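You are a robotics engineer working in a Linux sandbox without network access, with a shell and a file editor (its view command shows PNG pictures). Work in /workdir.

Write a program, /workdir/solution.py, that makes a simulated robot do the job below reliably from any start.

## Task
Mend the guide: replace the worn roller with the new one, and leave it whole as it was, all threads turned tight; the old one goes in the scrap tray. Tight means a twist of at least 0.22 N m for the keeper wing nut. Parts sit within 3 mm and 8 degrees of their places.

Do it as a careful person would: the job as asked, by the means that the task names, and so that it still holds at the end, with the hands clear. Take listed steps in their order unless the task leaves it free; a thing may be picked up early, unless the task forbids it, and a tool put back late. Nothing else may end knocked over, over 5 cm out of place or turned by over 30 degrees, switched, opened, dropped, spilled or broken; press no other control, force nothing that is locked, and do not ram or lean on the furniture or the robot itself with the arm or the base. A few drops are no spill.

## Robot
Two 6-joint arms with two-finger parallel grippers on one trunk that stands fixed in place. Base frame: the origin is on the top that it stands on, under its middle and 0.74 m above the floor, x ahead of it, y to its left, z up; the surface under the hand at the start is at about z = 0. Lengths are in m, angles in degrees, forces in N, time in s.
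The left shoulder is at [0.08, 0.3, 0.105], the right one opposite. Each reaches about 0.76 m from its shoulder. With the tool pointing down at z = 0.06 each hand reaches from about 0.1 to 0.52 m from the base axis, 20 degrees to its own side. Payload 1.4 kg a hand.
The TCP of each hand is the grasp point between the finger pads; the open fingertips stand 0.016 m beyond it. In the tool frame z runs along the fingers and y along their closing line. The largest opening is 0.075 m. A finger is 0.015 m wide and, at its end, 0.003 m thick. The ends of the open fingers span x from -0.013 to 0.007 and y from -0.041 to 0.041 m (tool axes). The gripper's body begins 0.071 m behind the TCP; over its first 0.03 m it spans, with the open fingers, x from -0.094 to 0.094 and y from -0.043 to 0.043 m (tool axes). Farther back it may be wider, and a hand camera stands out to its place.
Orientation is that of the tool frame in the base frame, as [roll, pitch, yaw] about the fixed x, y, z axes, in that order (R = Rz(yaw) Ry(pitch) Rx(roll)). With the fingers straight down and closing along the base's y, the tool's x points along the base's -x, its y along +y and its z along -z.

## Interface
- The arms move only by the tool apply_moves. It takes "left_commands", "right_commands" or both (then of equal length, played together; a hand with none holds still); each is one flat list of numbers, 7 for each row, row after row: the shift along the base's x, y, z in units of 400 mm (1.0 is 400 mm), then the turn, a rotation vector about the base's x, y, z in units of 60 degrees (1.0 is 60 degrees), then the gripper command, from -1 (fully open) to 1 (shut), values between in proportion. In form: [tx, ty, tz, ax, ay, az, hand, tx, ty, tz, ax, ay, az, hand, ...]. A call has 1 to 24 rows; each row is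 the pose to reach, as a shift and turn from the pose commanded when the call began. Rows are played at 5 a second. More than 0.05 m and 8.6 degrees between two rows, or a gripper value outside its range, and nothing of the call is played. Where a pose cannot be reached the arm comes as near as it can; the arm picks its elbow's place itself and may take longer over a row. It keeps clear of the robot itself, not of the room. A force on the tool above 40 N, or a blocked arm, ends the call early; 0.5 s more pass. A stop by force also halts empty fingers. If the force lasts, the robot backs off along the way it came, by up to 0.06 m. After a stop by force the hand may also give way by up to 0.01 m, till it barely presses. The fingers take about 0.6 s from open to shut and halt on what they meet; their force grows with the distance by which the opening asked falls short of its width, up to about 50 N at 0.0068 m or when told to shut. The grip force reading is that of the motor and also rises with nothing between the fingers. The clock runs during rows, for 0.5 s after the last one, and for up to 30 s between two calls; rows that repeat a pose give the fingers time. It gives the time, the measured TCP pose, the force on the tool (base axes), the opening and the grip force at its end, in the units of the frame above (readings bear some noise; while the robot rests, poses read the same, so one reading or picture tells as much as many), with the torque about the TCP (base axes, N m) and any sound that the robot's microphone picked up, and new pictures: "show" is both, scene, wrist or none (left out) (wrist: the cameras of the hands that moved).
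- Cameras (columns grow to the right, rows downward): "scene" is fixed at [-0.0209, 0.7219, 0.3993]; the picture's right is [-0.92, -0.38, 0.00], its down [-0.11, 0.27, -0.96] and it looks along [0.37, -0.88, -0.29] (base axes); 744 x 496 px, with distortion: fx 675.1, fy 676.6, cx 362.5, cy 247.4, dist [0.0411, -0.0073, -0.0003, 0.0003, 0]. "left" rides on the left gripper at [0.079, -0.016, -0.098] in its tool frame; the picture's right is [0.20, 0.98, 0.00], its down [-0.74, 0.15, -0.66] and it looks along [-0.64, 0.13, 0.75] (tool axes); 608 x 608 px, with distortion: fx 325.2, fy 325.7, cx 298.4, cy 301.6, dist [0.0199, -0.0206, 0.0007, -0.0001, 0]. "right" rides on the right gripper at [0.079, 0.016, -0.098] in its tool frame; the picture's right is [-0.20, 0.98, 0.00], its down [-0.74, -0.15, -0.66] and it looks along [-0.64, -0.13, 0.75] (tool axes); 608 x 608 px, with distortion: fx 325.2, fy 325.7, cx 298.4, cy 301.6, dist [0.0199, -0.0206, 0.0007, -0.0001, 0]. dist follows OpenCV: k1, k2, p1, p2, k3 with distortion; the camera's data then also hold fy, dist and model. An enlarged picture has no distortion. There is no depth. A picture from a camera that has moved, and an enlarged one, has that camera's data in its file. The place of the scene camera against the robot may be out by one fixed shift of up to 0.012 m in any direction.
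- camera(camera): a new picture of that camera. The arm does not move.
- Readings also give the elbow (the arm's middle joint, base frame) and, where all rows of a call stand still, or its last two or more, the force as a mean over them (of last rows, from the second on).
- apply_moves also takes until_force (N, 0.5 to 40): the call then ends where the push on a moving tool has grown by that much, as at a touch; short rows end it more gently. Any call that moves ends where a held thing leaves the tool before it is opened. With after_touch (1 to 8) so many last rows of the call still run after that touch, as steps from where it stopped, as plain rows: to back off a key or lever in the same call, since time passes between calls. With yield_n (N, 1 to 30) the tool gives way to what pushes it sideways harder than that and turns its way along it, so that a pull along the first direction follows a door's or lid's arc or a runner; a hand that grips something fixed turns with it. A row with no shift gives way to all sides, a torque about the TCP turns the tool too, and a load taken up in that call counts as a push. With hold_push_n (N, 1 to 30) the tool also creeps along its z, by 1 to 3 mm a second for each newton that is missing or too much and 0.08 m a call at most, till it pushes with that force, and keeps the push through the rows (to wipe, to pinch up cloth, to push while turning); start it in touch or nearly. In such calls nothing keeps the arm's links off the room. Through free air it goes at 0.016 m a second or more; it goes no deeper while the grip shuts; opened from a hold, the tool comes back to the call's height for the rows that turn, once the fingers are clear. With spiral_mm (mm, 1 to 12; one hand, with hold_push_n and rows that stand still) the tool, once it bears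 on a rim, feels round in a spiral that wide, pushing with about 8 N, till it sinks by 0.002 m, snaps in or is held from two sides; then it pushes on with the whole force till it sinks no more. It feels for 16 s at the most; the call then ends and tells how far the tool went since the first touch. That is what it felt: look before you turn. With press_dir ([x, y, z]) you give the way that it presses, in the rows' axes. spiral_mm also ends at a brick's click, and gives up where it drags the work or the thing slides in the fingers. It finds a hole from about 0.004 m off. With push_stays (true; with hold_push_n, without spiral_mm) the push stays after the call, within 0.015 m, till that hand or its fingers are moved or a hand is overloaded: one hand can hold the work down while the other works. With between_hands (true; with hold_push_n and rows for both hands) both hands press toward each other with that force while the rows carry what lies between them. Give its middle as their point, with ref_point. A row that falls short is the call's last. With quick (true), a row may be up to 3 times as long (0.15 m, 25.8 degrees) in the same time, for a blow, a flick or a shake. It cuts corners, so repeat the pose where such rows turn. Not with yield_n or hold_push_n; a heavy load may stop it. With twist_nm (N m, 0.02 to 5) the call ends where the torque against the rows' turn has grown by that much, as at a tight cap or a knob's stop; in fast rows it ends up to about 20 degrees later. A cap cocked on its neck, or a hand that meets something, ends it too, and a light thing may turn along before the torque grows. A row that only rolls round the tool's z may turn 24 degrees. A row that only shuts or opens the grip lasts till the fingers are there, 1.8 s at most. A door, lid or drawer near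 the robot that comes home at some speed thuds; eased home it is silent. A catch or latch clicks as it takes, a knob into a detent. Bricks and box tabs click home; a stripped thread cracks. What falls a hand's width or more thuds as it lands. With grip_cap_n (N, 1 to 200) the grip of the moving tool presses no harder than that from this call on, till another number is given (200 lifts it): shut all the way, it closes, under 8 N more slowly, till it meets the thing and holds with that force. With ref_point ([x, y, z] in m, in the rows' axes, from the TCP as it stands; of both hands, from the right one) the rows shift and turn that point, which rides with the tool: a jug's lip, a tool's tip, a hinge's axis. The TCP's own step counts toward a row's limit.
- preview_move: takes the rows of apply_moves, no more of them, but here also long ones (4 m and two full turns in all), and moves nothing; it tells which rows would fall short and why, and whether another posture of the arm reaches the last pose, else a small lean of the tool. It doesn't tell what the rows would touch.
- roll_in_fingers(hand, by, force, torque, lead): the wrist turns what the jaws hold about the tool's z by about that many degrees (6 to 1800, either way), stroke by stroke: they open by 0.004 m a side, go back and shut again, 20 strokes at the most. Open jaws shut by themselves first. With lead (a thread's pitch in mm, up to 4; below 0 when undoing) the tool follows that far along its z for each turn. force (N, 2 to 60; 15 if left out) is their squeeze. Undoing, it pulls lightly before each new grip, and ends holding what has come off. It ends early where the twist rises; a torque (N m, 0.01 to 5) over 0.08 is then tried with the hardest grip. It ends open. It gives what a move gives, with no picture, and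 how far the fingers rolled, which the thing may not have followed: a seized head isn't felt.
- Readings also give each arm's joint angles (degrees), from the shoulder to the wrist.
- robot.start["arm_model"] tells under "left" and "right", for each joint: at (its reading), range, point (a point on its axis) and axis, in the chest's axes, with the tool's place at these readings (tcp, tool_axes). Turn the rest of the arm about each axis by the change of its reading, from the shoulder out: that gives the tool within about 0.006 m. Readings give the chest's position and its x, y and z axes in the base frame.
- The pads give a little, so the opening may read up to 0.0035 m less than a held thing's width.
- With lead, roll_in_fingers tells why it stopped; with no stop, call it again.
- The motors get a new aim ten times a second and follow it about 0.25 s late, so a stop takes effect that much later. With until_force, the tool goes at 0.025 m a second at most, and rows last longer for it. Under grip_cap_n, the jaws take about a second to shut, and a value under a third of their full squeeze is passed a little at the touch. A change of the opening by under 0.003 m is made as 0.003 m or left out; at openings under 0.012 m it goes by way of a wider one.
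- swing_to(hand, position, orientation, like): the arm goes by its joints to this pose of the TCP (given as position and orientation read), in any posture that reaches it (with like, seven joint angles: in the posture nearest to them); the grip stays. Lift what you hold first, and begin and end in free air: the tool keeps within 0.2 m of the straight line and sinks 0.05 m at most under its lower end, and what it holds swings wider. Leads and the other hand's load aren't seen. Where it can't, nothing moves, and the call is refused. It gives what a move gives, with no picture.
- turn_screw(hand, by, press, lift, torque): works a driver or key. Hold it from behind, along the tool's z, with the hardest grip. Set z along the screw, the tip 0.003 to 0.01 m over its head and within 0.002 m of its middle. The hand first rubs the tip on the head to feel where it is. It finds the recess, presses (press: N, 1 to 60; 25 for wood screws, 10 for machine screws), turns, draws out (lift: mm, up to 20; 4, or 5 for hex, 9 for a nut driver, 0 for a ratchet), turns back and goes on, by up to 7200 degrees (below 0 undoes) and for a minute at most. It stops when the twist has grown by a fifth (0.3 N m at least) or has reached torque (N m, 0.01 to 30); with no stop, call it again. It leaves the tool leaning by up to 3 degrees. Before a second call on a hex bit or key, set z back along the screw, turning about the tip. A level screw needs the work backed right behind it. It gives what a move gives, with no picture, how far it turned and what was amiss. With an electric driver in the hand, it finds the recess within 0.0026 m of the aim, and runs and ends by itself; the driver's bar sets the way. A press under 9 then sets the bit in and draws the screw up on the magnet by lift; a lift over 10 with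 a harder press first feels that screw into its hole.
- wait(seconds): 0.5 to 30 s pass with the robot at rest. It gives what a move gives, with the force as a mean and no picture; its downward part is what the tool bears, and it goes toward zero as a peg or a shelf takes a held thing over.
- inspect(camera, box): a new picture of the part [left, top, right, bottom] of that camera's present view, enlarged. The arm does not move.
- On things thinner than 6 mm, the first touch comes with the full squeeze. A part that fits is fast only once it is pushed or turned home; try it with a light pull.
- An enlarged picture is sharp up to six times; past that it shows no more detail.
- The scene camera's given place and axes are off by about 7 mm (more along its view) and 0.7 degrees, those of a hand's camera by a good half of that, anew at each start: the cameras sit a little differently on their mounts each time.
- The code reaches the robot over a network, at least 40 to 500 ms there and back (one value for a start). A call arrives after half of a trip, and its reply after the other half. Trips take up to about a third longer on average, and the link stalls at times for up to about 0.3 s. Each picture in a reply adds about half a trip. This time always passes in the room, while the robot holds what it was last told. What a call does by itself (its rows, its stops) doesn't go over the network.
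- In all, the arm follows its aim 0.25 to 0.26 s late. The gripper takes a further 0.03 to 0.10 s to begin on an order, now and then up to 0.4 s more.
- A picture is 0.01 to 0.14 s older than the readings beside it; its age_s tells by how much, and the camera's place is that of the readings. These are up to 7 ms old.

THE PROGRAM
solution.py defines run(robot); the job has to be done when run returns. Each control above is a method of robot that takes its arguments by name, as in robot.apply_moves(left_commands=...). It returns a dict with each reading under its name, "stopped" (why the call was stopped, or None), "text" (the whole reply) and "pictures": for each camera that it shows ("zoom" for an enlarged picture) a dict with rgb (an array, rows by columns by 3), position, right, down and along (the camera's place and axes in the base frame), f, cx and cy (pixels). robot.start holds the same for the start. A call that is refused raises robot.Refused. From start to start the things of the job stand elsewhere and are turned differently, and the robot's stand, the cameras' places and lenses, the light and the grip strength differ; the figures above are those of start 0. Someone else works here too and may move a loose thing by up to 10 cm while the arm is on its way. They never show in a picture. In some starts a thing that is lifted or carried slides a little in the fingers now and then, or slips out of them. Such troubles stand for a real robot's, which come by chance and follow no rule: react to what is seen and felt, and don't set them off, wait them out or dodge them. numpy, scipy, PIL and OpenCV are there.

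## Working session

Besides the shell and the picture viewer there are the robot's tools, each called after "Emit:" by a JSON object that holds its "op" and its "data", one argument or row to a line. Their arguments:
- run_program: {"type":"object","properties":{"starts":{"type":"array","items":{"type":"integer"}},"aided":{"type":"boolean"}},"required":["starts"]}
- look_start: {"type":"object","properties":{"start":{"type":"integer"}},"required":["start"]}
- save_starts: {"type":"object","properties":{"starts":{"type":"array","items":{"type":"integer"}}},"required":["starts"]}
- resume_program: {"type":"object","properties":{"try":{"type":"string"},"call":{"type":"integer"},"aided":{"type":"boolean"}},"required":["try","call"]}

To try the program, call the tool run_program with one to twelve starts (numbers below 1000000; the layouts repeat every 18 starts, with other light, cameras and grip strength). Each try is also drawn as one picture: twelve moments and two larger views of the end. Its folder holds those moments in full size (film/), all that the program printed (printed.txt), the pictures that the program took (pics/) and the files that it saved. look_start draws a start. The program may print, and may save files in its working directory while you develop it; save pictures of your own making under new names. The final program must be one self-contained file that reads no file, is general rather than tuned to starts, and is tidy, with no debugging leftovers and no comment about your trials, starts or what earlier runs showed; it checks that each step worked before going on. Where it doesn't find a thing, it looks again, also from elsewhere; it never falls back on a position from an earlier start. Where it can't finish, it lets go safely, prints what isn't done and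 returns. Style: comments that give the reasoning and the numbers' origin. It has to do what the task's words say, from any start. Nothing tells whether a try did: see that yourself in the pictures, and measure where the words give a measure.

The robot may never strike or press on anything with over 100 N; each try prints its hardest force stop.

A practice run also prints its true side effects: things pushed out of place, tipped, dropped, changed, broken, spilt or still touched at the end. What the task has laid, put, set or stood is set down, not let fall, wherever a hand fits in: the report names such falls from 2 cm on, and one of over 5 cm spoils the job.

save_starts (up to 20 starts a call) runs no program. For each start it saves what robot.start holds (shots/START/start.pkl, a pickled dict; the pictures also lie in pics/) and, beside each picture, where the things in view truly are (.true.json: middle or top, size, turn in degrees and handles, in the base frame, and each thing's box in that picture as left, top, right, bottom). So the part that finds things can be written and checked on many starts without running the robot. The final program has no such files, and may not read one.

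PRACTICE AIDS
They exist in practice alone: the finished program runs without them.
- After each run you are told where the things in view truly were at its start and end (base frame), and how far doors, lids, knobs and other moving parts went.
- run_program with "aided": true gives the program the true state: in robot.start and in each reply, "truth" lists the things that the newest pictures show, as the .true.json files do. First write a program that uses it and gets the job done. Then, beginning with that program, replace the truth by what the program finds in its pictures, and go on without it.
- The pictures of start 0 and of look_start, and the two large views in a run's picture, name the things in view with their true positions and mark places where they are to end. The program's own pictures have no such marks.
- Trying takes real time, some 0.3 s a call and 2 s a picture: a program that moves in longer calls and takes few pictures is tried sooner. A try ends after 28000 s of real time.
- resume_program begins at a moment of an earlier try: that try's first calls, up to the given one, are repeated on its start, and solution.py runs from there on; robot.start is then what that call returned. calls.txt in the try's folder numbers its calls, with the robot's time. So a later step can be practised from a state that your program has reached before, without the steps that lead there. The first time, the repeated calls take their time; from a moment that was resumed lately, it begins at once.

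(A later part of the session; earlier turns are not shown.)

View /workdir/runs/002_start6/pics/000_scene.png

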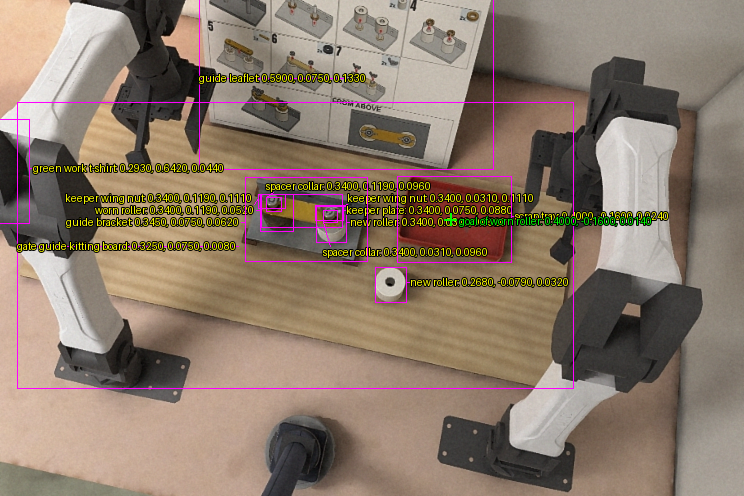

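```bash
cd /workdir; python3 -c "
import json
for i in (3,17):
    for t in json.load(open(f'shots/{i}/pics/000_scene.true.json'))['things']:
        if t['name']=='new roller': print(i,t)
for t in json.load(open(f'shots/1/pics/000_scene.true.json'))['things']:
    if 'leaf' in t['name'] or 'scrap' in t['name']: print(t)
"
mkdir -p dev; cat > solution.py <<'EOF'
import numpy as np, cv2
from scipy.spatial.transform import Rotation as Rot
def save(name,p):
    cv2.imwrite(name+'.png',np.ascontiguousarray(p['rgb'][:,:,::-1]))
def run(robot):
    s=robot.start
    print(s.keys())
    r=robot.inspect(camera='scene',box=[130,0,450,200]); save('leaf',r['pictures']['zoom'])
    print({k:(v if k!='rgb' else v.shape) for k,v in r['pictures']['zoom'].items()})
    print(r['text'])
    r=robot.inspect(camera='scene',box=[250,180,400,300]); save('guide',r['pictures']['zoom'])
    # left hand up and over the guide
    p=np.array(s['left_position']); tgt=np.array([0.39,0.10,0.19])
    rows=[]
    for k in range(1,4): rows+= [0,0,0.07*k/3/0.4,0,0,0,-1]
    for k in range(1,7):
        d=(tgt-p)*k/6; d[2]=0.07
        rows+=list(d/0.4)+[0,0,0,-1]
    r=robot.apply_moves(left_commands=rows,show='both'); print(r['text'])
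    print({k:v for k,v in r.items() if k not in('pictures','text')})
    save('l1',r['pictures']['left'])
    r=robot.inspect(camera='left',box=[150,100,450,400]); save('l1z',r['pictures']['zoom'])
    print({k:(v if k!='rgb' else v.shape) for k,v in r['pictures']['zoom'].items()})
    rows=[]
    for k in range(1,6): rows+= [0,0,0.02*k/5/0.4,0,-30*k/5/60,0,-1]
    r=robot.apply_moves(left_commands=rows,show='both'); print(r['text'])
    save('l2',r['pictures']['left'])
    r=robot.inspect(camera='left',box=[50,50,550,550]); save('l2z',r['pictures']['zoom'])
EOF
```

```text
3 {'name': 'new roller', 'centre': [0.199, -0.087, 0.028], 'size': [0.047, 0.047, 0.044], 'yaw': -127.0, 'tilt': 18, 'foot_top_z': [-0.003, 0.059], 'box': [447, 291, 470, 316]}
3 {'name': 'new roller', 'centre': [0.39, 0.081, 0.052], 'size': [0.047, 0.047, 0.044], 'yaw': -90.0, 'tilt': 0, 'foot_top_z': [0.03, 0.074], 'box': [346, 286, 365, 308]}
17 {'name': 'new roller', 'centre': [0.203, -0.113, 0.029], 'size': [0.047, 0.047, 0.044], 'yaw': -63.0, 'tilt': 22, 'foot_top_z': [-0.003, 0.061], 'box': [439, 306, 460, 335]}
17 {'name': 'new roller', 'centre': [0.39, 0.031, 0.052], 'size': [0.047, 0.047, 0.044], 'yaw': -90.0, 'tilt': 0, 'foot_top_z': [0.03, 0.074], 'box': [253, 308, 290, 352]}
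{'name': 'guide scrap', 'top': [0.373, -0.201, 0.014], 'size': [0.164, 0.104], 'yaw': 6.0}
{'name': 'scrap tray', 'centre': [0.373, -0.201, 0.024], 'size': [0.17, 0.11, 0.028], 'yaw': 6.0, 'tilt': 0, 'foot_top_z': [0.01, 0.038], 'box': [429, 179, 491, 272]}
{'name': 'guide leaflet', 'centre': [0.648, 0.039, 0.133], 'size': [0.42, 0.193, 0.265], 'yaw': -89.0, 'tilt': 0, 'foot_top_z': [0.0, 0.265], 'box': [242, -9, 489, 143]}
```

Emit:
{"op": "run_program", "data": {
  "starts": [11],
  "aided": true
}}

```text
start 11: the program ran to its end; ended at 7 s after 6 calls; force stops 0; side effects: none; picture: runs/003_start11/film.png
truly, at the start (base frame, m): new roller middle [0.24, -0.05, 0.032], turned -141.0 degrees; new roller middle [0.39, 0.031, 0.052], turned -90.0 degrees; keeper plate middle [0.39, 0.075, 0.088], turned -90.0 degrees; spacer collar middle [0.39, 0.119, 0.096], turned -90.0 degrees; spacer collar middle [0.39, 0.031, 0.096], turned -90.0 degrees; keeper wing nut middle [0.39, 0.119, 0.111], turned -90.0 degrees; keeper wing nut middle [0.39, 0.031, 0.111], turned -90.0 degrees; worn roller middle [0.39, 0.119, 0.052], turned -90.0 degrees; guide scrap top [0.45, -0.16, 0.014], turned -90.0 degrees; scrap tray middle [0.45, -0.16, 0.024], turned -90.0 degrees; guide bracket middle [0.395, 0.075, 0.062], turned -90.0 degrees; gate guide kitting board middle [0.375, 0.075, 0.008], turned -90.0 degrees; green work t-shirt middle [0.343, 0.642, 0.044], its own corners (two of the hem, then the upper outer ends) [[0.437, 0.65, 0.003], [0.333, 0.624, 0.002], [0.424, 0.771, 0.012], [0.412, 0.583, 0.001]], the middle of its top edge [0.233, 0.674, 0.005], 12% lying open; guide leaflet middle [0.644, 0.003, 0.133], turned -91.0 degrees
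truly, at the end (base frame, m): new roller middle [0.24, -0.05, 0.032], turned -141.0 degrees; new roller middle [0.39, 0.031, 0.052], turned -90.0 degrees; keeper plate middle [0.39, 0.075, 0.088], turned -90.0 degrees; spacer collar middle [0.39, 0.119, 0.096], turned -90.0 degrees; spacer collar middle [0.39, 0.031, 0.096], turned -90.0 degrees; keeper wing nut middle [0.39, 0.119, 0.111], turned -90.0 degrees; keeper wing nut middle [0.39, 0.031, 0.111], turned -90.0 degrees; worn roller middle [0.39, 0.119, 0.052], turned -90.0 degrees; guide scrap top [0.45, -0.16, 0.014], turned -90.0 degrees; scrap tray middle [0.45, -0.16, 0.024], turned -90.0 degrees; guide bracket middle [0.395, 0.075, 0.062], turned -90.0 degrees; gate guide kitting board middle [0.375, 0.075, 0.008], turned -90.0 degrees; green work t-shirt middle [0.343, 0.642, 0.044], its own corners (two of the hem, then the upper outer ends) [[0.437, 0.65, 0.003], [0.333, 0.624, 0.002], [0.424, 0.771, 0.012], [0.412, 0.583, 0.001]], the middle of its top edge [0.233, 0.674, 0.005], 12% lying open; guide leaflet middle [0.644, 0.003, 0.133], turned -91.0 degrees
-90.0, 'tilt': 0, 'foot_top_z': [0.092, 0.1]}, {'name': 'keeper wing nut', 'centre': [0.39, 0.119, 0.111], 'size': [0.04, 0.019, 0.022], 'yaw': -90.0, 'tilt': 0, 'foot_top_z': [0.1, 0.122]}, {'name': 'keeper wing nut', 'centre': [0.39, 0.031, 0.111], 'size': [0.04, 0.019, 0.022], 'yaw': -90.0, 'tilt': 0, 'foot_top_z': [0.1, 0.122]}, {'name': 'worn roller', 'centre': [0.39, 0.119, 0.052], 'size': [0.047, 0.047, 0.044], 'yaw': -90.0, 'tilt': 0, 'foot_top_z': [0.03, 0.074]}, {'name': 'guide scrap', 'top': [0.45, -0.16, 0.014], 'size': [0.164, 0.104], 'yaw': -90.0}, {'name': 'scrap tray', 'centre': [0.45, -0.16, 0.024], 'size': [0.17, 0.11, 0.028],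 'yaw': -90.0, 'tilt': 0, 'foot_top_z': [0.01, 0.038]}, {'name': 'guide bracket', 'centre': [0.395, 0.075, 0.062], 'size': [0.18, 0.094, 0.103], 'yaw': -90.0, 'tilt': 0, 'foot_top_z': [0.01, 0.113]}, {'name': 'gate guide kitting board', 'centre': [0.375, 0.075, 0.008], 'size': [0.86, 0.32, 0.016], 'yaw': -90.0, 'tilt': 0, 'foot_top_z': [0.0, 0.016]}, {'name': 'green work t-shirt', 'centre': [0.343, 0.642, 0.044], 'corners': [[0.259, 0.743, 0.002], [0.28, 0.567, 0.061], [0.433, 0.571, 0.003], [0.408, 0.79, 0.007]], 'top_z': 0.144, 'own_corners': [[0.437, 0.65, 0.003], [0.333, 0.624, 0.002], [0.424, 0.771, 0.012], [0.412, 0.583, 0.001]], 'lies_open': 0.12, 'neck': [0.233, 0.674, 0.005]}, {'name': 'guide leaflet', 'centre': [0.644, 0.003, 0.133], 'size': [0.42, 0.193, 0.265], 'yaw': -91.0, 'tilt': 0, 'foot_top_z': [0.0, 0.265]}]}
{'position': array([0.3176, 0.279 , 0.2495]), 'right': array([-0.2047,  0.9788, -0.0094]), 'down': array([0.7431, 0.1616, 0.6493]), 'along': array([ 0.6371,  0.1259, -0.7604]), 'f': 661.3, 'cx': 300.7, 'cy': 408.4, 'age_s': 0.027, 'rgb': (608, 608, 3)}
clock: 5.3
left_position: [0.3901, 0.2944, 0.1682]
left_orientation: [-178.9, 27.4, -179.8]
left_force: [2.2, 0.8, 2.5]
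left_moment: [-0.02, 0.01, 0.0]
left_finger_gap: 0.0751
left_finger_force: 0.0
left_joint angles: [0.5, -2.5, 0.0, 98.7, 56.4, 89.3, 0.6]
left_elbow: [0.0681, 0.3, 0.3689]
right_position: [0.3983, -0.2944, 0.1222]
right_orientation: [179.5, -1.2, 179.9]
right_force: [-0.9, -0.2, 0.5]
right_moment: [-0.02, 0.01, -0.01]
right_finger_gap: 0.0751
right_finger_force: 0.1
right_joint angles: [0.6, 25.9, 0.0, 73.5, 81.7, 89.5, 0.7]
right_elbow: [0.1952, -0.299, 0.342]
left joints allow a turn about the tool's z of: [120.0, -120.0]
chest position: [-0.0001, 0.0001, 0.1051]
chest axes: [[1.0, 0.0, 0.0], [0.0, 1.0, 0.0], [0.0, 0.0, 1.0]]
```

```bash
cd /workdir/runs/003_start11; ls -R . | head -50; cut -c1-300 printed.txt | head -40; cat calls.txt | cut -c1-300
```

```text
.:
calls.txt
film
film.png
guide.png
l1.png
l1z.png
l2.png
l2z.png
leaf.png
pics
printed.txt
solution.py

./film:
00_0s.png
01_0s.png
02_2s.png
03_2s.png
04_2s.png
05_2s.png
06_5s.png
07_5s.png
08_5s.png
09_5s.png
10_7s.png
11_7s.png

./pics:
000_left.json
000_left.png
000_right.json
000_right.png
000_scene.json
000_scene.png
001_zoom.json
001_zoom.png
002_zoom.json
002_zoom.png
003_left.json
003_left.png
003_scene.json
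003_scene.png
004_zoom.json
004_zoom.png
005_left.json
005_left.png
005_scene.json
005_scene.png
006_zoom.json
dict_keys(['stopped', 'text', 'clock', 'left_position', 'left_orientation', 'left_force', 'left_moment', 'left_finger_gap', 'left_finger_force', 'left_joint angles', 'left_elbow', 'right_position', 'right_orientation', 'right_force', 'right_moment', 'right_finger_gap', 'right_finger_force', 'right_j
{'position': array([0.1238, 0.1134, 0.9869]), 'right': array([-0.3958, -0.9183,  0.    ]), 'down': array([-0.8895,  0.3834, -0.2486]), 'along': array([ 0.2283, -0.0984, -0.9686]), 'f': 1347.9, 'cx': 539.8, 'cy': 591.1, 'age_s': 0.104, 'rgb': (500, 744, 3)}
2.34 times; it has an f, cx and cy of its own
clock: 2.4
left_position: [0.3976, 0.2945, 0.1506]
left_orientation: [-179.4, 0.1, -179.9]
left_force: [-2.9, -0.3, -1.4]
left_moment: [0.0, -0.06, -0.03]
left_finger_gap: 0.0751
left_finger_force: 0.1
left_joint angles: [0.5, 25.4, 0.0, 67.6, 86.9, 89.4, 0.7]
left_elbow: [0.193, 0.2989, 0.3438]
left hand out of reach, approached as far as the arm can: row 2 (row 2: joint 4 at its end (1 is at the shoulder); short by 0.011 m and 0.0 degrees)
right_position: [0.3982, -0.2944, 0.1222]
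right_orientation: [179.5, -1.2, 179.9]
right_force: [1.4, 0.1, -0.5]
right_moment: [0.02, -0.01, -0.01]
right_finger_gap: 0.0751
right_finger_force: 0.0
right_joint angles: [0.6, 25.9, 0.0, 73.5, 81.7, 89.5, 0.7]
right_elbow: [0.1952, -0.299, 0.342]
left joints allow a turn about the tool's z of: [120.0, -120.0]
chest position: [-0.0001, 0.0001, 0.1051]
chest axes: [[1.0, 0.0, 0.0], [0.0, 1.0, 0.0], [0.0, 0.0, 1.0]]
{'stopped': None, 'clock': 2.4, 'left_position': [0.3976, 0.2945, 0.1506], 'left_orientation': [-179.4, 0.1, -179.9], 'left_force': [-2.9, -0.3, -1.4], 'left_moment': [0.0, -0.06, -0.03], 'left_finger_gap': 0.0751, 'left_finger_force': 0.1, 'left_joint angles': [0.5, 25.4, 0.0, 67.6, 86.9, 89.4, 0.7
{'position': array([0.3176, 0.279 , 0.2495]), 'right': array([-0.2047,  0.9788, -0.0094]), 'down': array([0.7431, 0.1616, 0.6493]), 'along': array([ 0.6371,  0.1259, -0.7604]), 'f': 661.3, 'cx': 300.7, 'cy': 408.4, 'age_s': 0.027, 'rgb': (608, 608, 3)}
clock: 5.3
left_position: [0.3901, 0.2944, 0.1682]
left_orientation: [-178.9, 27.4, -179.8]
left_force: [2.2, 0.8, 2.5]
left_moment: [-0.02, 0.01, 0.0]
left_finger_gap: 0.0751
left_finger_force: 0.0
left_joint angles: [0.5, -2.5, 0.0, 98.7, 56.4, 89.3, 0.6]
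left_elbow: [0.0681, 0.3, 0.3689]
right_position: [0.3983, -0.2944, 0.1222]
right_orientation: [179.5, -1.2, 179.9]
right_force: [-0.9, -0.2, 0.5]
right_moment: [-0.02, 0.01, -0.01]
right_finger_gap: 0.0751
1 0.2 s inspect
2 0.9 s inspect
3 2.4 s apply_moves
4 3.2 s inspect
5 5.3 s apply_moves
6 6.1 s inspect
```

View /workdir/runs/003_start11/leaf.png

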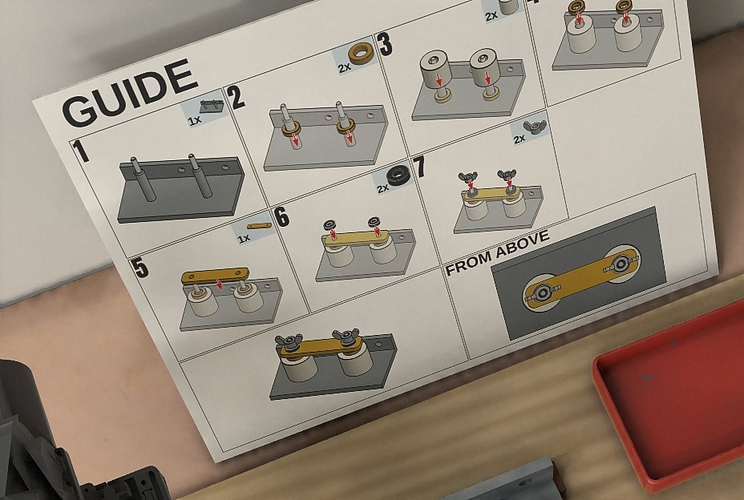

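```bash
cd /workdir; cat > dev/kin.py <<'EOF'
import numpy as np, pickle
from scipy.spatial.transform import Rotation as Rot
from scipy.optimize import least_squares
class Arm:
    def __init__(s, model, chest):
        idx=[0,1,3,4,5,6]
        s.q0=np.array(model['at'])[idx]; s.rng=np.array(model['range'])[idx]
        s.pt=np.array(model['point'])[idx]+chest; s.ax=np.array(model['axis'])[idx]
        s.ax/=np.linalg.norm(s.ax,axis=1)[:,None]
        s.tcp=np.array(model['tcp'])+chest; s.R=Rot.from_matrix(np.array(model['tool_axes']).T).as_matrix()
    def fk(s,q,jac=False):
        R=np.eye(3); t=np.zeros(3); A=[];P=[]
        for i in range(6):
            A.append(R@s.ax[i]); P.append(R@s.pt[i]+t)
            Ri=Rot.from_rotvec(s.ax[i]*np.radians(q[i]-s.q0[i])).as_matrix()
            t=t+R@(s.pt[i]-Ri@s.pt[i]); R=R@Ri
        p=R@s.tcp+t; Rt=R@s.R
        if jac:
            J=np.array([np.r_[np.cross(a,p-o),a] for a,o in zip(A,P)]).T
            return p,Rt,J
        return p,Rt
    def ik(s,p,R,q=None,n=60):
        q=(s.q0 if q is None else q).copy()
        for _ in range(n):
            pp,RR,J=s.fk(q,True)
            e=np.r_[p-pp,Rot.from_matrix(R@RR.T).as_rotvec()]
            if np.abs(e).max()<1e-5: break
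            dq=np.degrees(J.T@np.linalg.solve(J@J.T+1e-4*np.eye(6),e))
            q+=dq*min(1,15/np.abs(dq).max())
        return q,np.linalg.norm(e[:3])+0.1*np.linalg.norm(e[3:])
    def margin(s,q): return np.minimum(q-s.rng[:,0],s.rng[:,1]-q)
def load(i=0):
    s=pickle.load(open(f'/workdir/shots/{i}/start.pkl','rb'))
    return {h:Arm(s['arm_model'][h],np.array(s['chest position'])) for h in('left','right')}
DOWN=np.diag([-1.,1,-1])
def Rz(a): return Rot.from_euler('z',a,degrees=True).as_matrix()
def Ry(a): return Rot.from_euler('y',a,degrees=True).as_matrix()
def Rx(a): return Rot.from_euler('x',a,degrees=True).as_matrix()
EOF
cat > /tmp/a.py <<'EOF'
import sys; sys.path.insert(0,'/workdir/dev')
from kin import *
A=load()['left']
print(A.fk(np.array([0.5,-2.5,98.7,56.4,89.3,0.6]))[0], A.fk(np.array([0.5,25.4,67.6,86.9,89.4,0.7]))[0])
# max z vs radial distance, roll, outward lean
for lean in (0,10,20,30,45):
  print('lean',lean)
  for roll in (0,45,90,115):
    out=[]
    for r in np.arange(0.15,0.56,0.04):
        best=None;q=None
        for z in np.arange(0.02,0.4,0.005):
            R=Ry(-lean)@Rz(roll)@DOWN
            qq,e=A.ik(np.array([0.06+r,0.3,z]),R,q)
            if e<1e-3 and A.margin(qq).min()>0: best=z;q=qq
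            elif best is not None: break
        out.append('%.2f:%s'%(r,'  -  ' if best is None else '%.3f'%best))
    print('  roll',roll,' '.join(out))
EOF
python3 /tmp/a.py
```

```text
[0.39005365 0.29468449 0.1683001 ] [0.39751056 0.2948332  0.15014031]
lean 0
  roll 0 0.15:0.165 0.19:0.175 0.23:0.175 0.27:0.175 0.31:0.165 0.35:0.145 0.39:0.120 0.43:0.075 0.47:  -   0.51:  -   0.55:  -  
  roll 45 0.15:0.165 0.19:0.175 0.23:0.180 0.27:0.175 0.31:0.165 0.35:0.150 0.39:0.125 0.43:0.090 0.47:0.035 0.51:  -   0.55:  -  
  roll 90 0.15:0.155 0.19:0.170 0.23:0.175 0.27:0.175 0.31:0.175 0.35:0.165 0.39:0.145 0.43:0.120 0.47:0.080 0.51:  -   0.55:  -  
  roll 115 0.15:0.145 0.19:0.160 0.23:0.170 0.27:0.175 0.31:0.175 0.35:0.170 0.39:0.155 0.43:0.135 0.47:0.100 0.51:0.050 0.55:  -  
lean 10
  roll 0 0.15:0.195 0.19:0.210 0.23:0.215 0.27:0.215 0.31:0.210 0.35:0.195 0.39:0.175 0.43:0.145 0.47:0.100 0.51:0.020 0.55:  -  
  roll 45 0.15:0.190 0.19:0.205 0.23:0.215 0.27:0.220 0.31:0.215 0.35:0.205 0.39:0.185 0.43:0.160 0.47:0.120 0.51:0.050 0.55:  -  
  roll 90 0.15:0.180 0.19:0.200 0.23:0.215 0.27:0.220 0.31:0.220 0.35:0.215 0.39:0.205 0.43:0.185 0.47:0.155 0.51:0.110 0.55:0.030
  roll 115 0.15:0.170 0.19:0.195 0.23:0.215 0.27:0.225 0.31:0.225 0.35:0.225 0.39:0.215 0.43:0.200 0.47:0.175 0.51:0.140 0.55:0.080
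lean 20
  roll 0 0.15:0.225 0.19:0.245 0.23:0.255 0.27:0.260 0.31:0.255 0.35:0.250 0.39:0.230 0.43:0.210 0.47:0.175 0.51:0.120 0.55:0.030
  roll 45 0.15:0.225 0.19:0.245 0.23:0.255 0.27:0.260 0.31:0.260 0.35:0.255 0.39:0.240 0.43:0.220 0.47:0.190 0.51:0.140 0.55:0.065
  roll 90 0.15:0.215 0.19:0.240 0.23:0.260 0.27:0.270 0.31:0.270 0.35:0.270 0.39:0.260 0.43:0.245 0.47:0.220 0.51:0.185 0.55:0.130
  roll 115 0.15:0.205 0.19:0.235 0.23:0.260 0.27:0.270 0.31:0.280 0.35:0.280 0.39:0.275 0.43:0.260 0.47:0.240 0.51:0.210 0.55:0.165
lean 30
  roll 0 0.15:0.265 0.19:0.285 0.23:0.295 0.27:0.305 0.31:0.305 0.35:0.295 0.39:0.285 0.43:0.265 0.47:0.235 0.51:0.190 0.55:0.130
  roll 45 0.15:0.260 0.19:0.285 0.23:0.300 0.27:0.310 0.31:0.310 0.35:0.305 0.39:0.295 0.43:0.275 0.47:0.250 0.51:0.210 0.55:0.155
  roll 90 0.15:0.245 0.19:0.285 0.23:0.305 0.27:0.320 0.31:0.325 0.35:0.325 0.39:0.315 0.43:0.305 0.47:0.285 0.51:0.250 0.55:0.205
  roll 115 0.15:0.235 0.19:0.280 0.23:0.305 0.27:0.325 0.31:0.330 0.35:0.335 0.39:0.330 0.43:0.320 0.47:0.300 0.51:0.275 0.55:0.235
lean 45
  roll 0 0.15:0.330 0.19:0.355 0.23:0.370 0.27:0.375 0.31:0.375 0.35:0.370 0.39:0.360 0.43:0.340 0.47:0.315 0.51:0.280 0.55:0.240
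  roll 45 0.15:0.320 0.19:0.355 0.23:0.370 0.27:0.380 0.31:0.385 0.35:0.380 0.39:0.370 0.43:0.355 0.47:0.330 0.51:0.295 0.55:0.260
  roll 90 0.15:0.275 0.19:0.355 0.23:0.385 0.27:0.395 0.31:0.395 0.35:0.395 0.39:0.395 0.43:0.385 0.47:0.365 0.51:0.335 0.55:0.300
  roll 115 0.15:0.235 0.19:0.355 0.23:0.390 0.27:0.395 0.31:0.395 0.35:0.395 0.39:0.395 0.43:0.395 0.47:0.385 0.51:0.360 0.55:0.330
```

View /workdir/runs/003_start11/film.png

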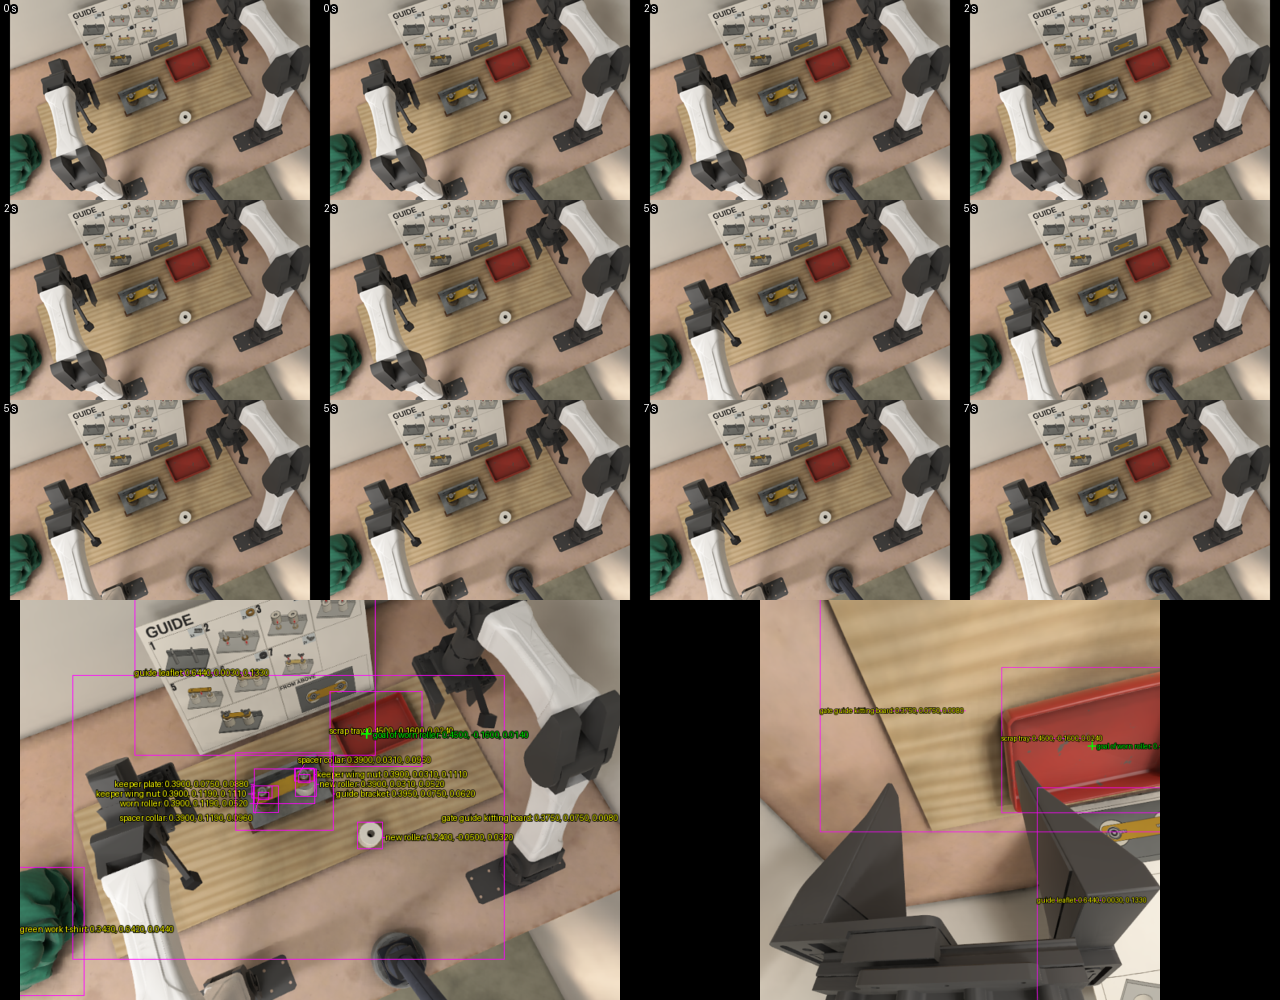

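```bash
cd /workdir
cat > dev/base.py <<'EOF'
import numpy as np, cv2, pickle, time
from scipy.spatial.transform import Rotation as Rot
LOG=open('log.txt','w')
def log(*a):
    print(*a,file=LOG,flush=True)
np.set_printoptions(precision=4,suppress=True,linewidth=160)
DOWN=np.diag([-1.,1,-1])
def Rz(a): return Rot.from_euler('z',a,degrees=True).as_matrix()
def Ry(a): return Rot.from_euler('y',a,degrees=True).as_matrix()
def Rx(a): return Rot.from_euler('x',a,degrees=True).as_matrix()
def rv(R): return Rot.from_matrix(R).as_rotvec()
def ex(v): return Rot.from_rotvec(v).as_matrix()
def dump(name,obj): pickle.dump(obj,open(name+'.pkl','wb'))
class Hand:
    def __init__(s,robot,name):
        s.robot=robot; s.name=name; s.r=robot.start; s.grip=-1.
        s.cp,s.cR=s.pose()
        s.base=np.array([0.06,0.3 if name=='left' else -0.3,0])
    def pose(s):
        return np.array(s.r[s.name+'_position']),Rot.from_euler('xyz',s.r[s.name+'_orientation'],degrees=True).as_matrix()
    def get(s,k): return np.array(s.r[s.name+'_'+k])
    def play(s,poses,**kw):
        for i in range(0,len(poses),24):
            part=poses[i:i+24]; rows=[]
            for p,R,g in part:
                rows+=list((p-s.cp)/0.4)+list(np.degrees(rv(R@s.cR.T))/60)+[g]
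            s.r=s.robot.apply_moves(**{s.name+'_commands':[float(x) for x in rows]},**kw)
            s.cp,s.cR,s.grip=part[-1]
            extra=[l for l in s.r['text'].split('\n') if not l.startswith(('left_','right_','clock','chest')) and 'joints allow' not in l]
            if extra or s.r['stopped']: log('   !',s.r['stopped'],extra)
        return s.r
    def line(s,p,R,grip=None,step=0.03,astep=7,hold=0):
        g=s.grip if grip is None else grip
        v=rv(R@s.cR.T); n=max(1,int(np.ceil(max(np.linalg.norm(p-s.cp)/step,np.degrees(np.linalg.norm(v))/astep))))
        return [(s.cp+(p-s.cp)*min(k,n)/n,ex(v*min(k,n)/n)@s.cR,g) for k in range(1,n+1+hold)]
    def go(s,p,R,grip=None,step=0.03,astep=7,hold=0,**kw):
        return s.play(s.line(np.array(p,float),R,grip,step,astep,hold),**kw)
    def aim(s,p,lean,roll=0,side=0):
        d=np.array(p)-s.base; az=np.degrees(np.arctan2(d[1],d[0]))
        return Rz(az)@Rx(side)@Ry(-lean)@Rz(roll)@DOWN
    def state(s):
        p,R=s.pose()
        return 't %.1f p %s e %s eR %s F %s M %s gap %.4f gf %.1f q %s'%(s.r['clock'],p,np.round((p-s.cp)*1e3,1),np.round(np.degrees(rv(R@s.cR.T)),1),s.get('force'),s.get('moment'),s.get('finger_gap'),s.get('finger_force'),s.get('joint angles'))
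def proj(pic,P):
    d=np.atleast_2d(P)-pic['position']
    x=d@pic['right']; y=d@pic['down']; z=d@pic['along']
    return np.c_[pic['cx']+pic['f']*x/z,pic['cy']+pic.get('fy',pic['f'])*y/z]
def save(name,p):
    cv2.imwrite(name+'.png',np.ascontiguousarray(p['rgb'][:,:,::-1]))
EOF
cat > dev/e1.py <<'EOF'
def run(robot):
    import os
    log(os.getcwd(), os.path.exists('/workdir/dev/base.py'))
    H=Hand(robot,'left')
    T=[t for t in robot.start['truth'] if t['name']=='keeper plate'][0]
    c=np.array(T['centre'])
    data=[]
    p=H.cp+[-0.02,0,0.07]; H.go(p,H.aim(p,20)); log(H.state())
    views=[(c+[-0.0,0.044,0.09],20,0),(c+[-0.0,0.044,0.055],10,0),(c+[0,0.044,0.055],10,40),(c+[0,0.0,0.06],15,40),(c+[0,0.0,0.06],15,-40),(c+[0,-0.044,0.06],20,0),(c+[-0.07,0.044,0.07],0,40),(c+[-0.06,0.1,0.06],40,0)]
    for i,(p,lean,roll) in enumerate(views):
        H.go(p,H.aim(p,lean,roll),hold=2); log(H.state())
        r=robot.camera(camera='left'); pic=r['pictures']['left']
        u=proj(pic,c+[0,0.044,0.015])[0]
        u=np.clip(u,60,548)
        z=robot.inspect(camera='left',box=[int(u[0]-60),int(u[1]-60),int(u[0]+60),int(u[1]+60)])['pictures']['zoom']
        data.append((r,z)); save('v%d'%i,pic); save('z%d'%i,z)
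    dump('data',data)
EOF
cat dev/base.py dev/e1.py > solution.py
```

```text
(no output)
```

Emit:
{"op": "run_program", "data": {
  "starts": [6],
  "aided": true
}}

```text
start 6: the program ran to its end; ended at 33 s after 25 calls; force stops 0; side effects: none; picture: runs/004_start6/film.png
truly, at the start (base frame, m): new roller middle [0.268, -0.079, 0.032], turned 137.0 degrees; new roller middle [0.34, 0.031, 0.052], turned -90.0 degrees; keeper plate middle [0.34, 0.075, 0.088], turned -90.0 degrees; spacer collar middle [0.34, 0.119, 0.096], turned -90.0 degrees; spacer collar middle [0.34, 0.031, 0.096], turned -90.0 degrees; keeper wing nut middle [0.34, 0.119, 0.111], turned -90.0 degrees; keeper wing nut middle [0.34, 0.031, 0.111], turned -90.0 degrees; worn roller middle [0.34, 0.119, 0.052], turned -90.0 degrees; guide scrap top [0.4, -0.16, 0.014], turned -90.0 degrees; scrap tray middle [0.4, -0.16, 0.024], turned -90.0 degrees; guide bracket middle [0.345, 0.075, 0.062], turned -90.0 degrees; gate guide kitting board middle [0.325, 0.075, 0.008], turned -90.0 degrees; guide leaflet middle [0.59, 0.075, 0.133], turned -90.0 degrees; green work t-shirt middle [0.293, 0.642, 0.044], its own corners (two of the hem, then the upper outer ends) [[0.387, 0.65, 0.003], [0.283, 0.624, 0.002], [0.374, 0.771, 0.012], [0.362, 0.583, 0.001]], the middle of its top edge [0.183, 0.674, 0.005], 12% lying open
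truly, at the end (base frame, m): bronze washer middle [0.34, 0.119, 0.026], turned -90.0 degrees; bronze washer middle [0.34, 0.031, 0.026], turned -90.0 degrees; bronze washer middle [0.34, 0.119, 0.078], turned -90.0 degrees; bronze washer middle [0.34, 0.031, 0.078], turned -90.0 degrees; new roller middle [0.268, -0.079, 0.032], turned 137.0 degrees; new roller middle [0.34, 0.031, 0.052], turned -90.0 degrees; keeper plate middle [0.34, 0.075, 0.088], turned -90.0 degrees; spacer collar middle [0.34, 0.119, 0.096], turned -90.0 degrees; spacer collar middle [0.34, 0.031, 0.096], turned -90.0 degrees; keeper wing nut middle [0.34, 0.119, 0.111], turned -90.0 degrees; keeper wing nut middle [0.34, 0.031, 0.111], turned -90.0 degrees; worn roller middle [0.34, 0.119, 0.052], turned -90.0 degrees; guide scrap top [0.4, -0.16, 0.014], turned -90.0 degrees; scrap tray middle [0.4, -0.16, 0.024], turned -90.0 degrees; guide bracket middle [0.345, 0.075, 0.062], turned -90.0 degrees; gate guide kitting board middle [0.325, 0.075, 0.008], turned -90.0 degrees
```

```bash
cd /workdir; cat > dev/mont.py <<'EOF'
import sys,cv2,numpy as np
out,cols,w=sys.argv[1],int(sys.argv[2]),int(sys.argv[3])
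ims=[cv2.imread(f) for f in sys.argv[4:]]
h=int(w*ims[0].shape[0]/ims[0].shape[1])
ims=[cv2.resize(i,(w,h),interpolation=cv2.INTER_AREA) for i in ims]
for i,f in zip(ims,sys.argv[4:]): cv2.putText(i,f.split('/')[-1][:-4],(3,14),0,0.45,(255,255,0),1)
while len(ims)%cols: ims.append(np.zeros_like(ims[0]))
cv2.imwrite(out,np.vstack([np.hstack(ims[i:i+cols]) for i in range(0,len(ims),cols)]))
EOF
cd runs/004_start6; cat log.txt; python3 ../../dev/mont.py /tmp/v.png 4 450 v?.png;  python3 ../../dev/mont.py /tmp/z.png 4 450 z?.png
```

```text
/workdir/runs/004_start6 True
t 1.4 p [0.3731 0.2939 0.1857] e [-4.5 -0.1  1.2] eR [-0.6  1.   0.6] F [1.  0.3 2.6] M [-0.03 -0.02 -0.01] gap 0.0751 gf 0.0 q [ 0.8  2.4  0.  87.9 70.7 89.5  0.4]
t 4.1 p [0.3332 0.1231 0.1771] e [-6.8  4.1 -0.9] eR [0.  1.1 0.8] F [-2.9  1.3 -1.8] M [-0.01  0.05  0.03] gap 0.0751 gf 0.0 q [32.6  4.6  0.  87.7 68.6 89.6  0.6]
t 7.0 p [0.3393 0.1194 0.1424] e [-0.7  0.4 -0.6] eR [-0.4  0.   0.7] F [-1.1  1.6 -2. ] M [-0.04 -0.02  0.01] gap 0.0751 gf 0.0 q [32.7 13.6  0.  84.4 71.8 89.7  0.6]
t 10.8 p [0.3411 0.118  0.14  ] e [ 1.1 -1.  -3. ] eR [ 0.9  0.6 -1. ] F [ 1.4 -0.2  1. ] M [ 0.03 -0.01 -0.02] gap 0.0751 gf 0.0 q [28.5 13.2  0.  85.8 71.9 89.6 34.6]
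t 13.7 p [0.334  0.0926 0.1413] e [-6.  17.6 -6.7] eR [3.6 2.2 0.8] F [-0.9  3.7  0.1] M [ 0.09  0.01 -0.01] gap 0.0751 gf 0.2 q [33.2 13.3  0.  85.3 70.3 90.6 35. ]
t 18.9 p [0.3398 0.0748 0.1437] e [-0.2 -0.2 -4.3] eR [0.5 1.2 0.9] F [ 2.3 -1.4  1.1] M [-0.01  0.08  0.04] gap 0.0751 gf 0.1 q [ 43.3  14.4   0.   83.8  68.1  91.  -34.7]
t 22.8 p [0.3377 0.0388 0.1495] e [-2.3  7.8  1.5] eR [ 0.8  0.3 -0. ] F [-1.7  1.1 -1.5] M [ 0.05  0.01 -0.01] gap 0.0751 gf 0.0 q [43.4 16.2  0.  80.2 64.4 90.2 -0.6]
t 26.9 p [0.2736 0.1156 0.1552] e [ 3.6 -3.4 -2.8] eR [ 0.3 -0.3 -0.8] F [ 2.7 -1.7  0.9] M [-0.04 -0.03 -0.03] gap 0.0751 gf 0.0 q [36.  10.2  0.  86.5 83.2 90.4 34.4]
t 31.0 p [0.279  0.1738 0.1502] e [-1.  -1.2  2.2] eR [0.3 0.6 0.5] F [ 1.4 -0.9  0.8] M [0.03 0.05 0.01] gap 0.0751 gf 0.0 q [ 30.3 -30.9   0.  127.3  44.3  90.8   0.9]
```

View /tmp/v.png

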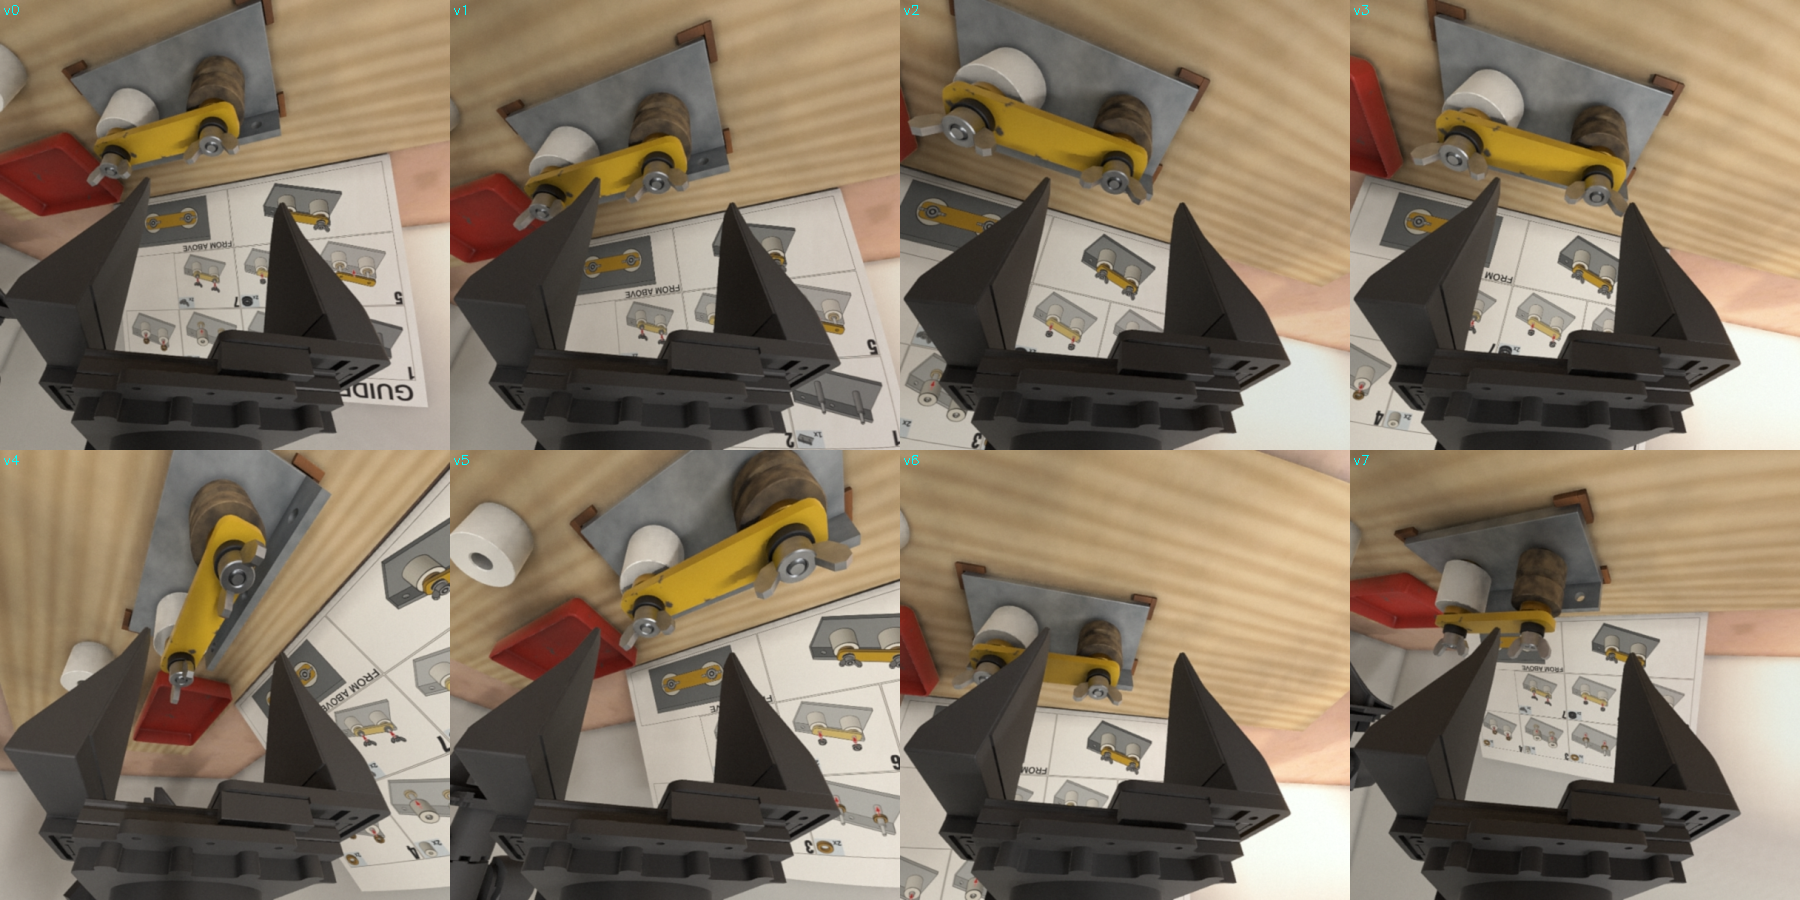

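View /tmp/z.png

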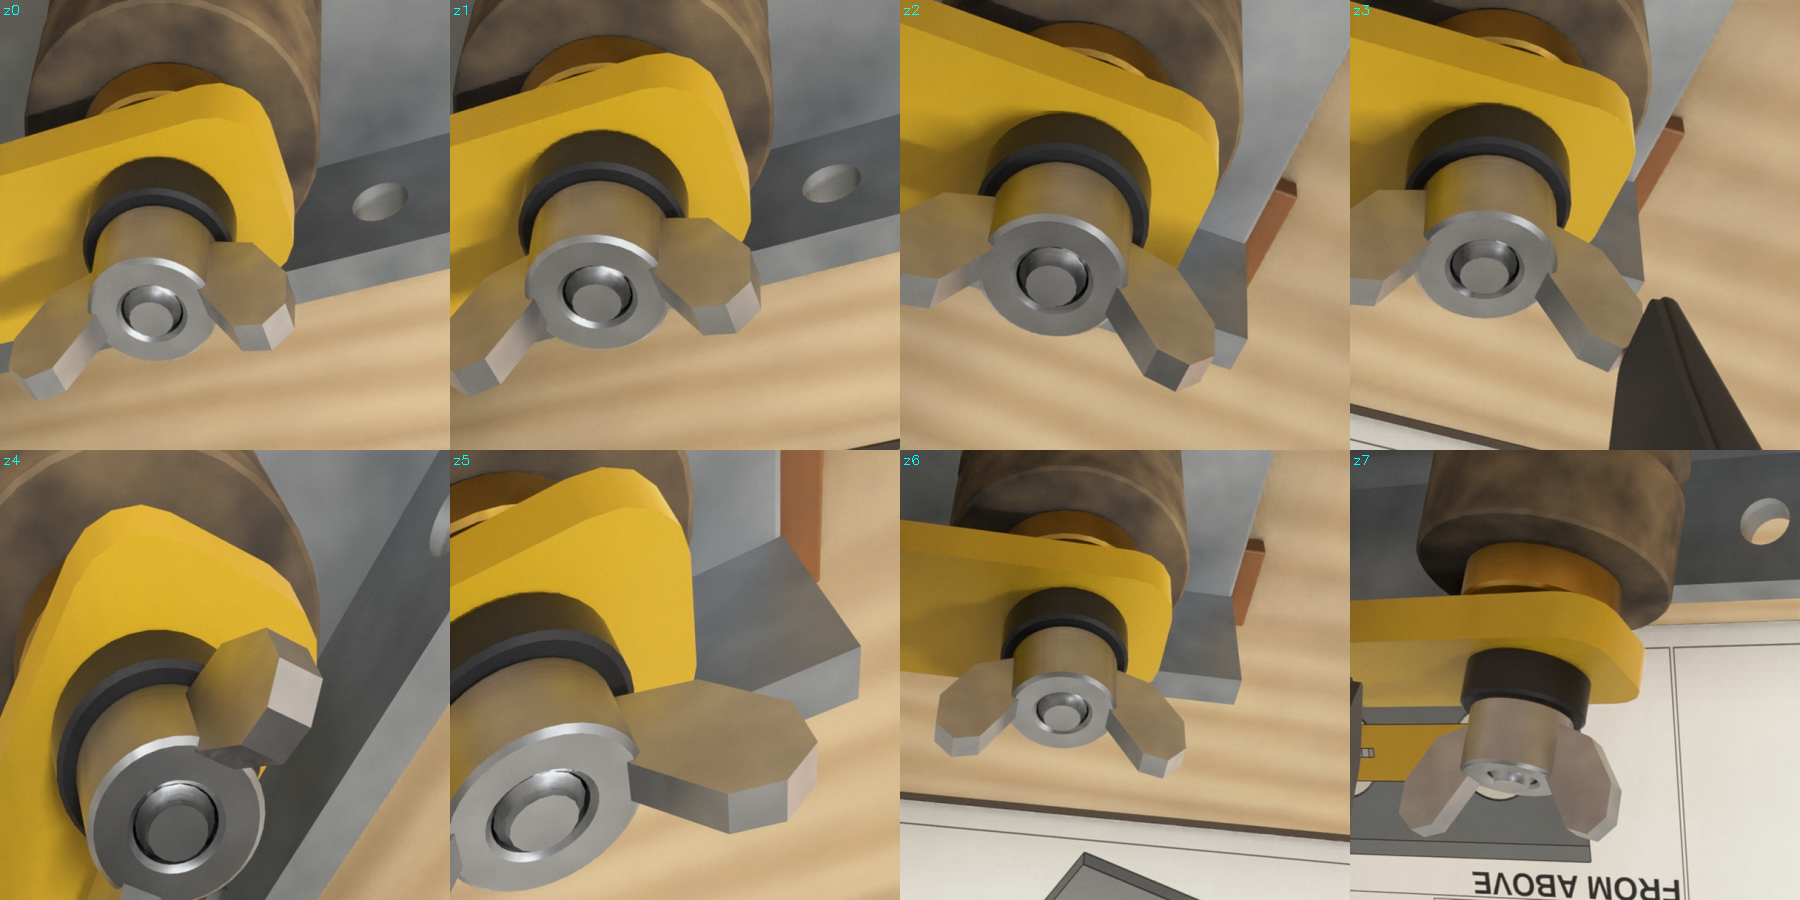

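```bash
cd /workdir
cat > dev/e2.py <<'EOF'
import sys; sys.path.insert(0,'/workdir/dev')
from kin import Arm
def run(robot):
    rng=np.random.default_rng(1)
    H=Hand(robot,'left'); A=Arm(robot.start['arm_model']['left'],np.array(robot.start['chest position']))
    T=[t for t in robot.start['truth'] if t['name']=='keeper plate'][0]
    c=np.array(T['centre'])
    p=H.cp+[-0.02,0,0.07]; H.go(p,H.aim(p,20))
    rec=[];data=[]
    def note(tag):
        r={k:v for k,v in H.r.items() if k not in('pictures','text','truth')}
        rec.append((tag,H.cp.copy(),H.cR.copy(),r))
    q=None
    n=0
    while n<22:
        p=c+[rng.uniform(-0.06,0.01),rng.uniform(-0.07,0.07),rng.uniform(0.085,0.12)]
        R=H.aim(p,rng.uniform(8,35),rng.uniform(-80,80),rng.uniform(-8,8))
        path=H.line(p,R,hold=1); ok=True; qq=None
        for a,b,_ in path:
            qq,e=A.ik(a,b,qq)
            if e>1e-3 or A.margin(qq).min()<1.5: ok=False;break
        if not ok: continue
        H.play(path); note('view'); n+=1
        data.append(robot.camera(camera='left'))
    p=c+[-0.02,0.02,0.1]; R=H.aim(p,22); H.go(p,R,hold=2); note('home')
    q0,_=A.ik(p,R); q=q0.copy()
    for k in range(90):
        amp=[0.3,0.8,2.0][k//30]
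        if k%6==0: sg=rng.choice([-1,1],6)
        q=q+sg*rng.uniform(0,amp,6)
        q=q0+np.clip(q-q0,-3,3)
        pp,RR=A.fk(q); H.go(pp,RR); note('step')
        if k%10==9:
            H.r=robot.wait(seconds=1.0); note('wait')
        if k>=30 and k%3==0: data.append(robot.camera(camera='left'))
    dump('data',(robot.start,rec,data))
EOF
cat dev/base.py dev/e2.py > solution.py
```

```text
(no output)
```

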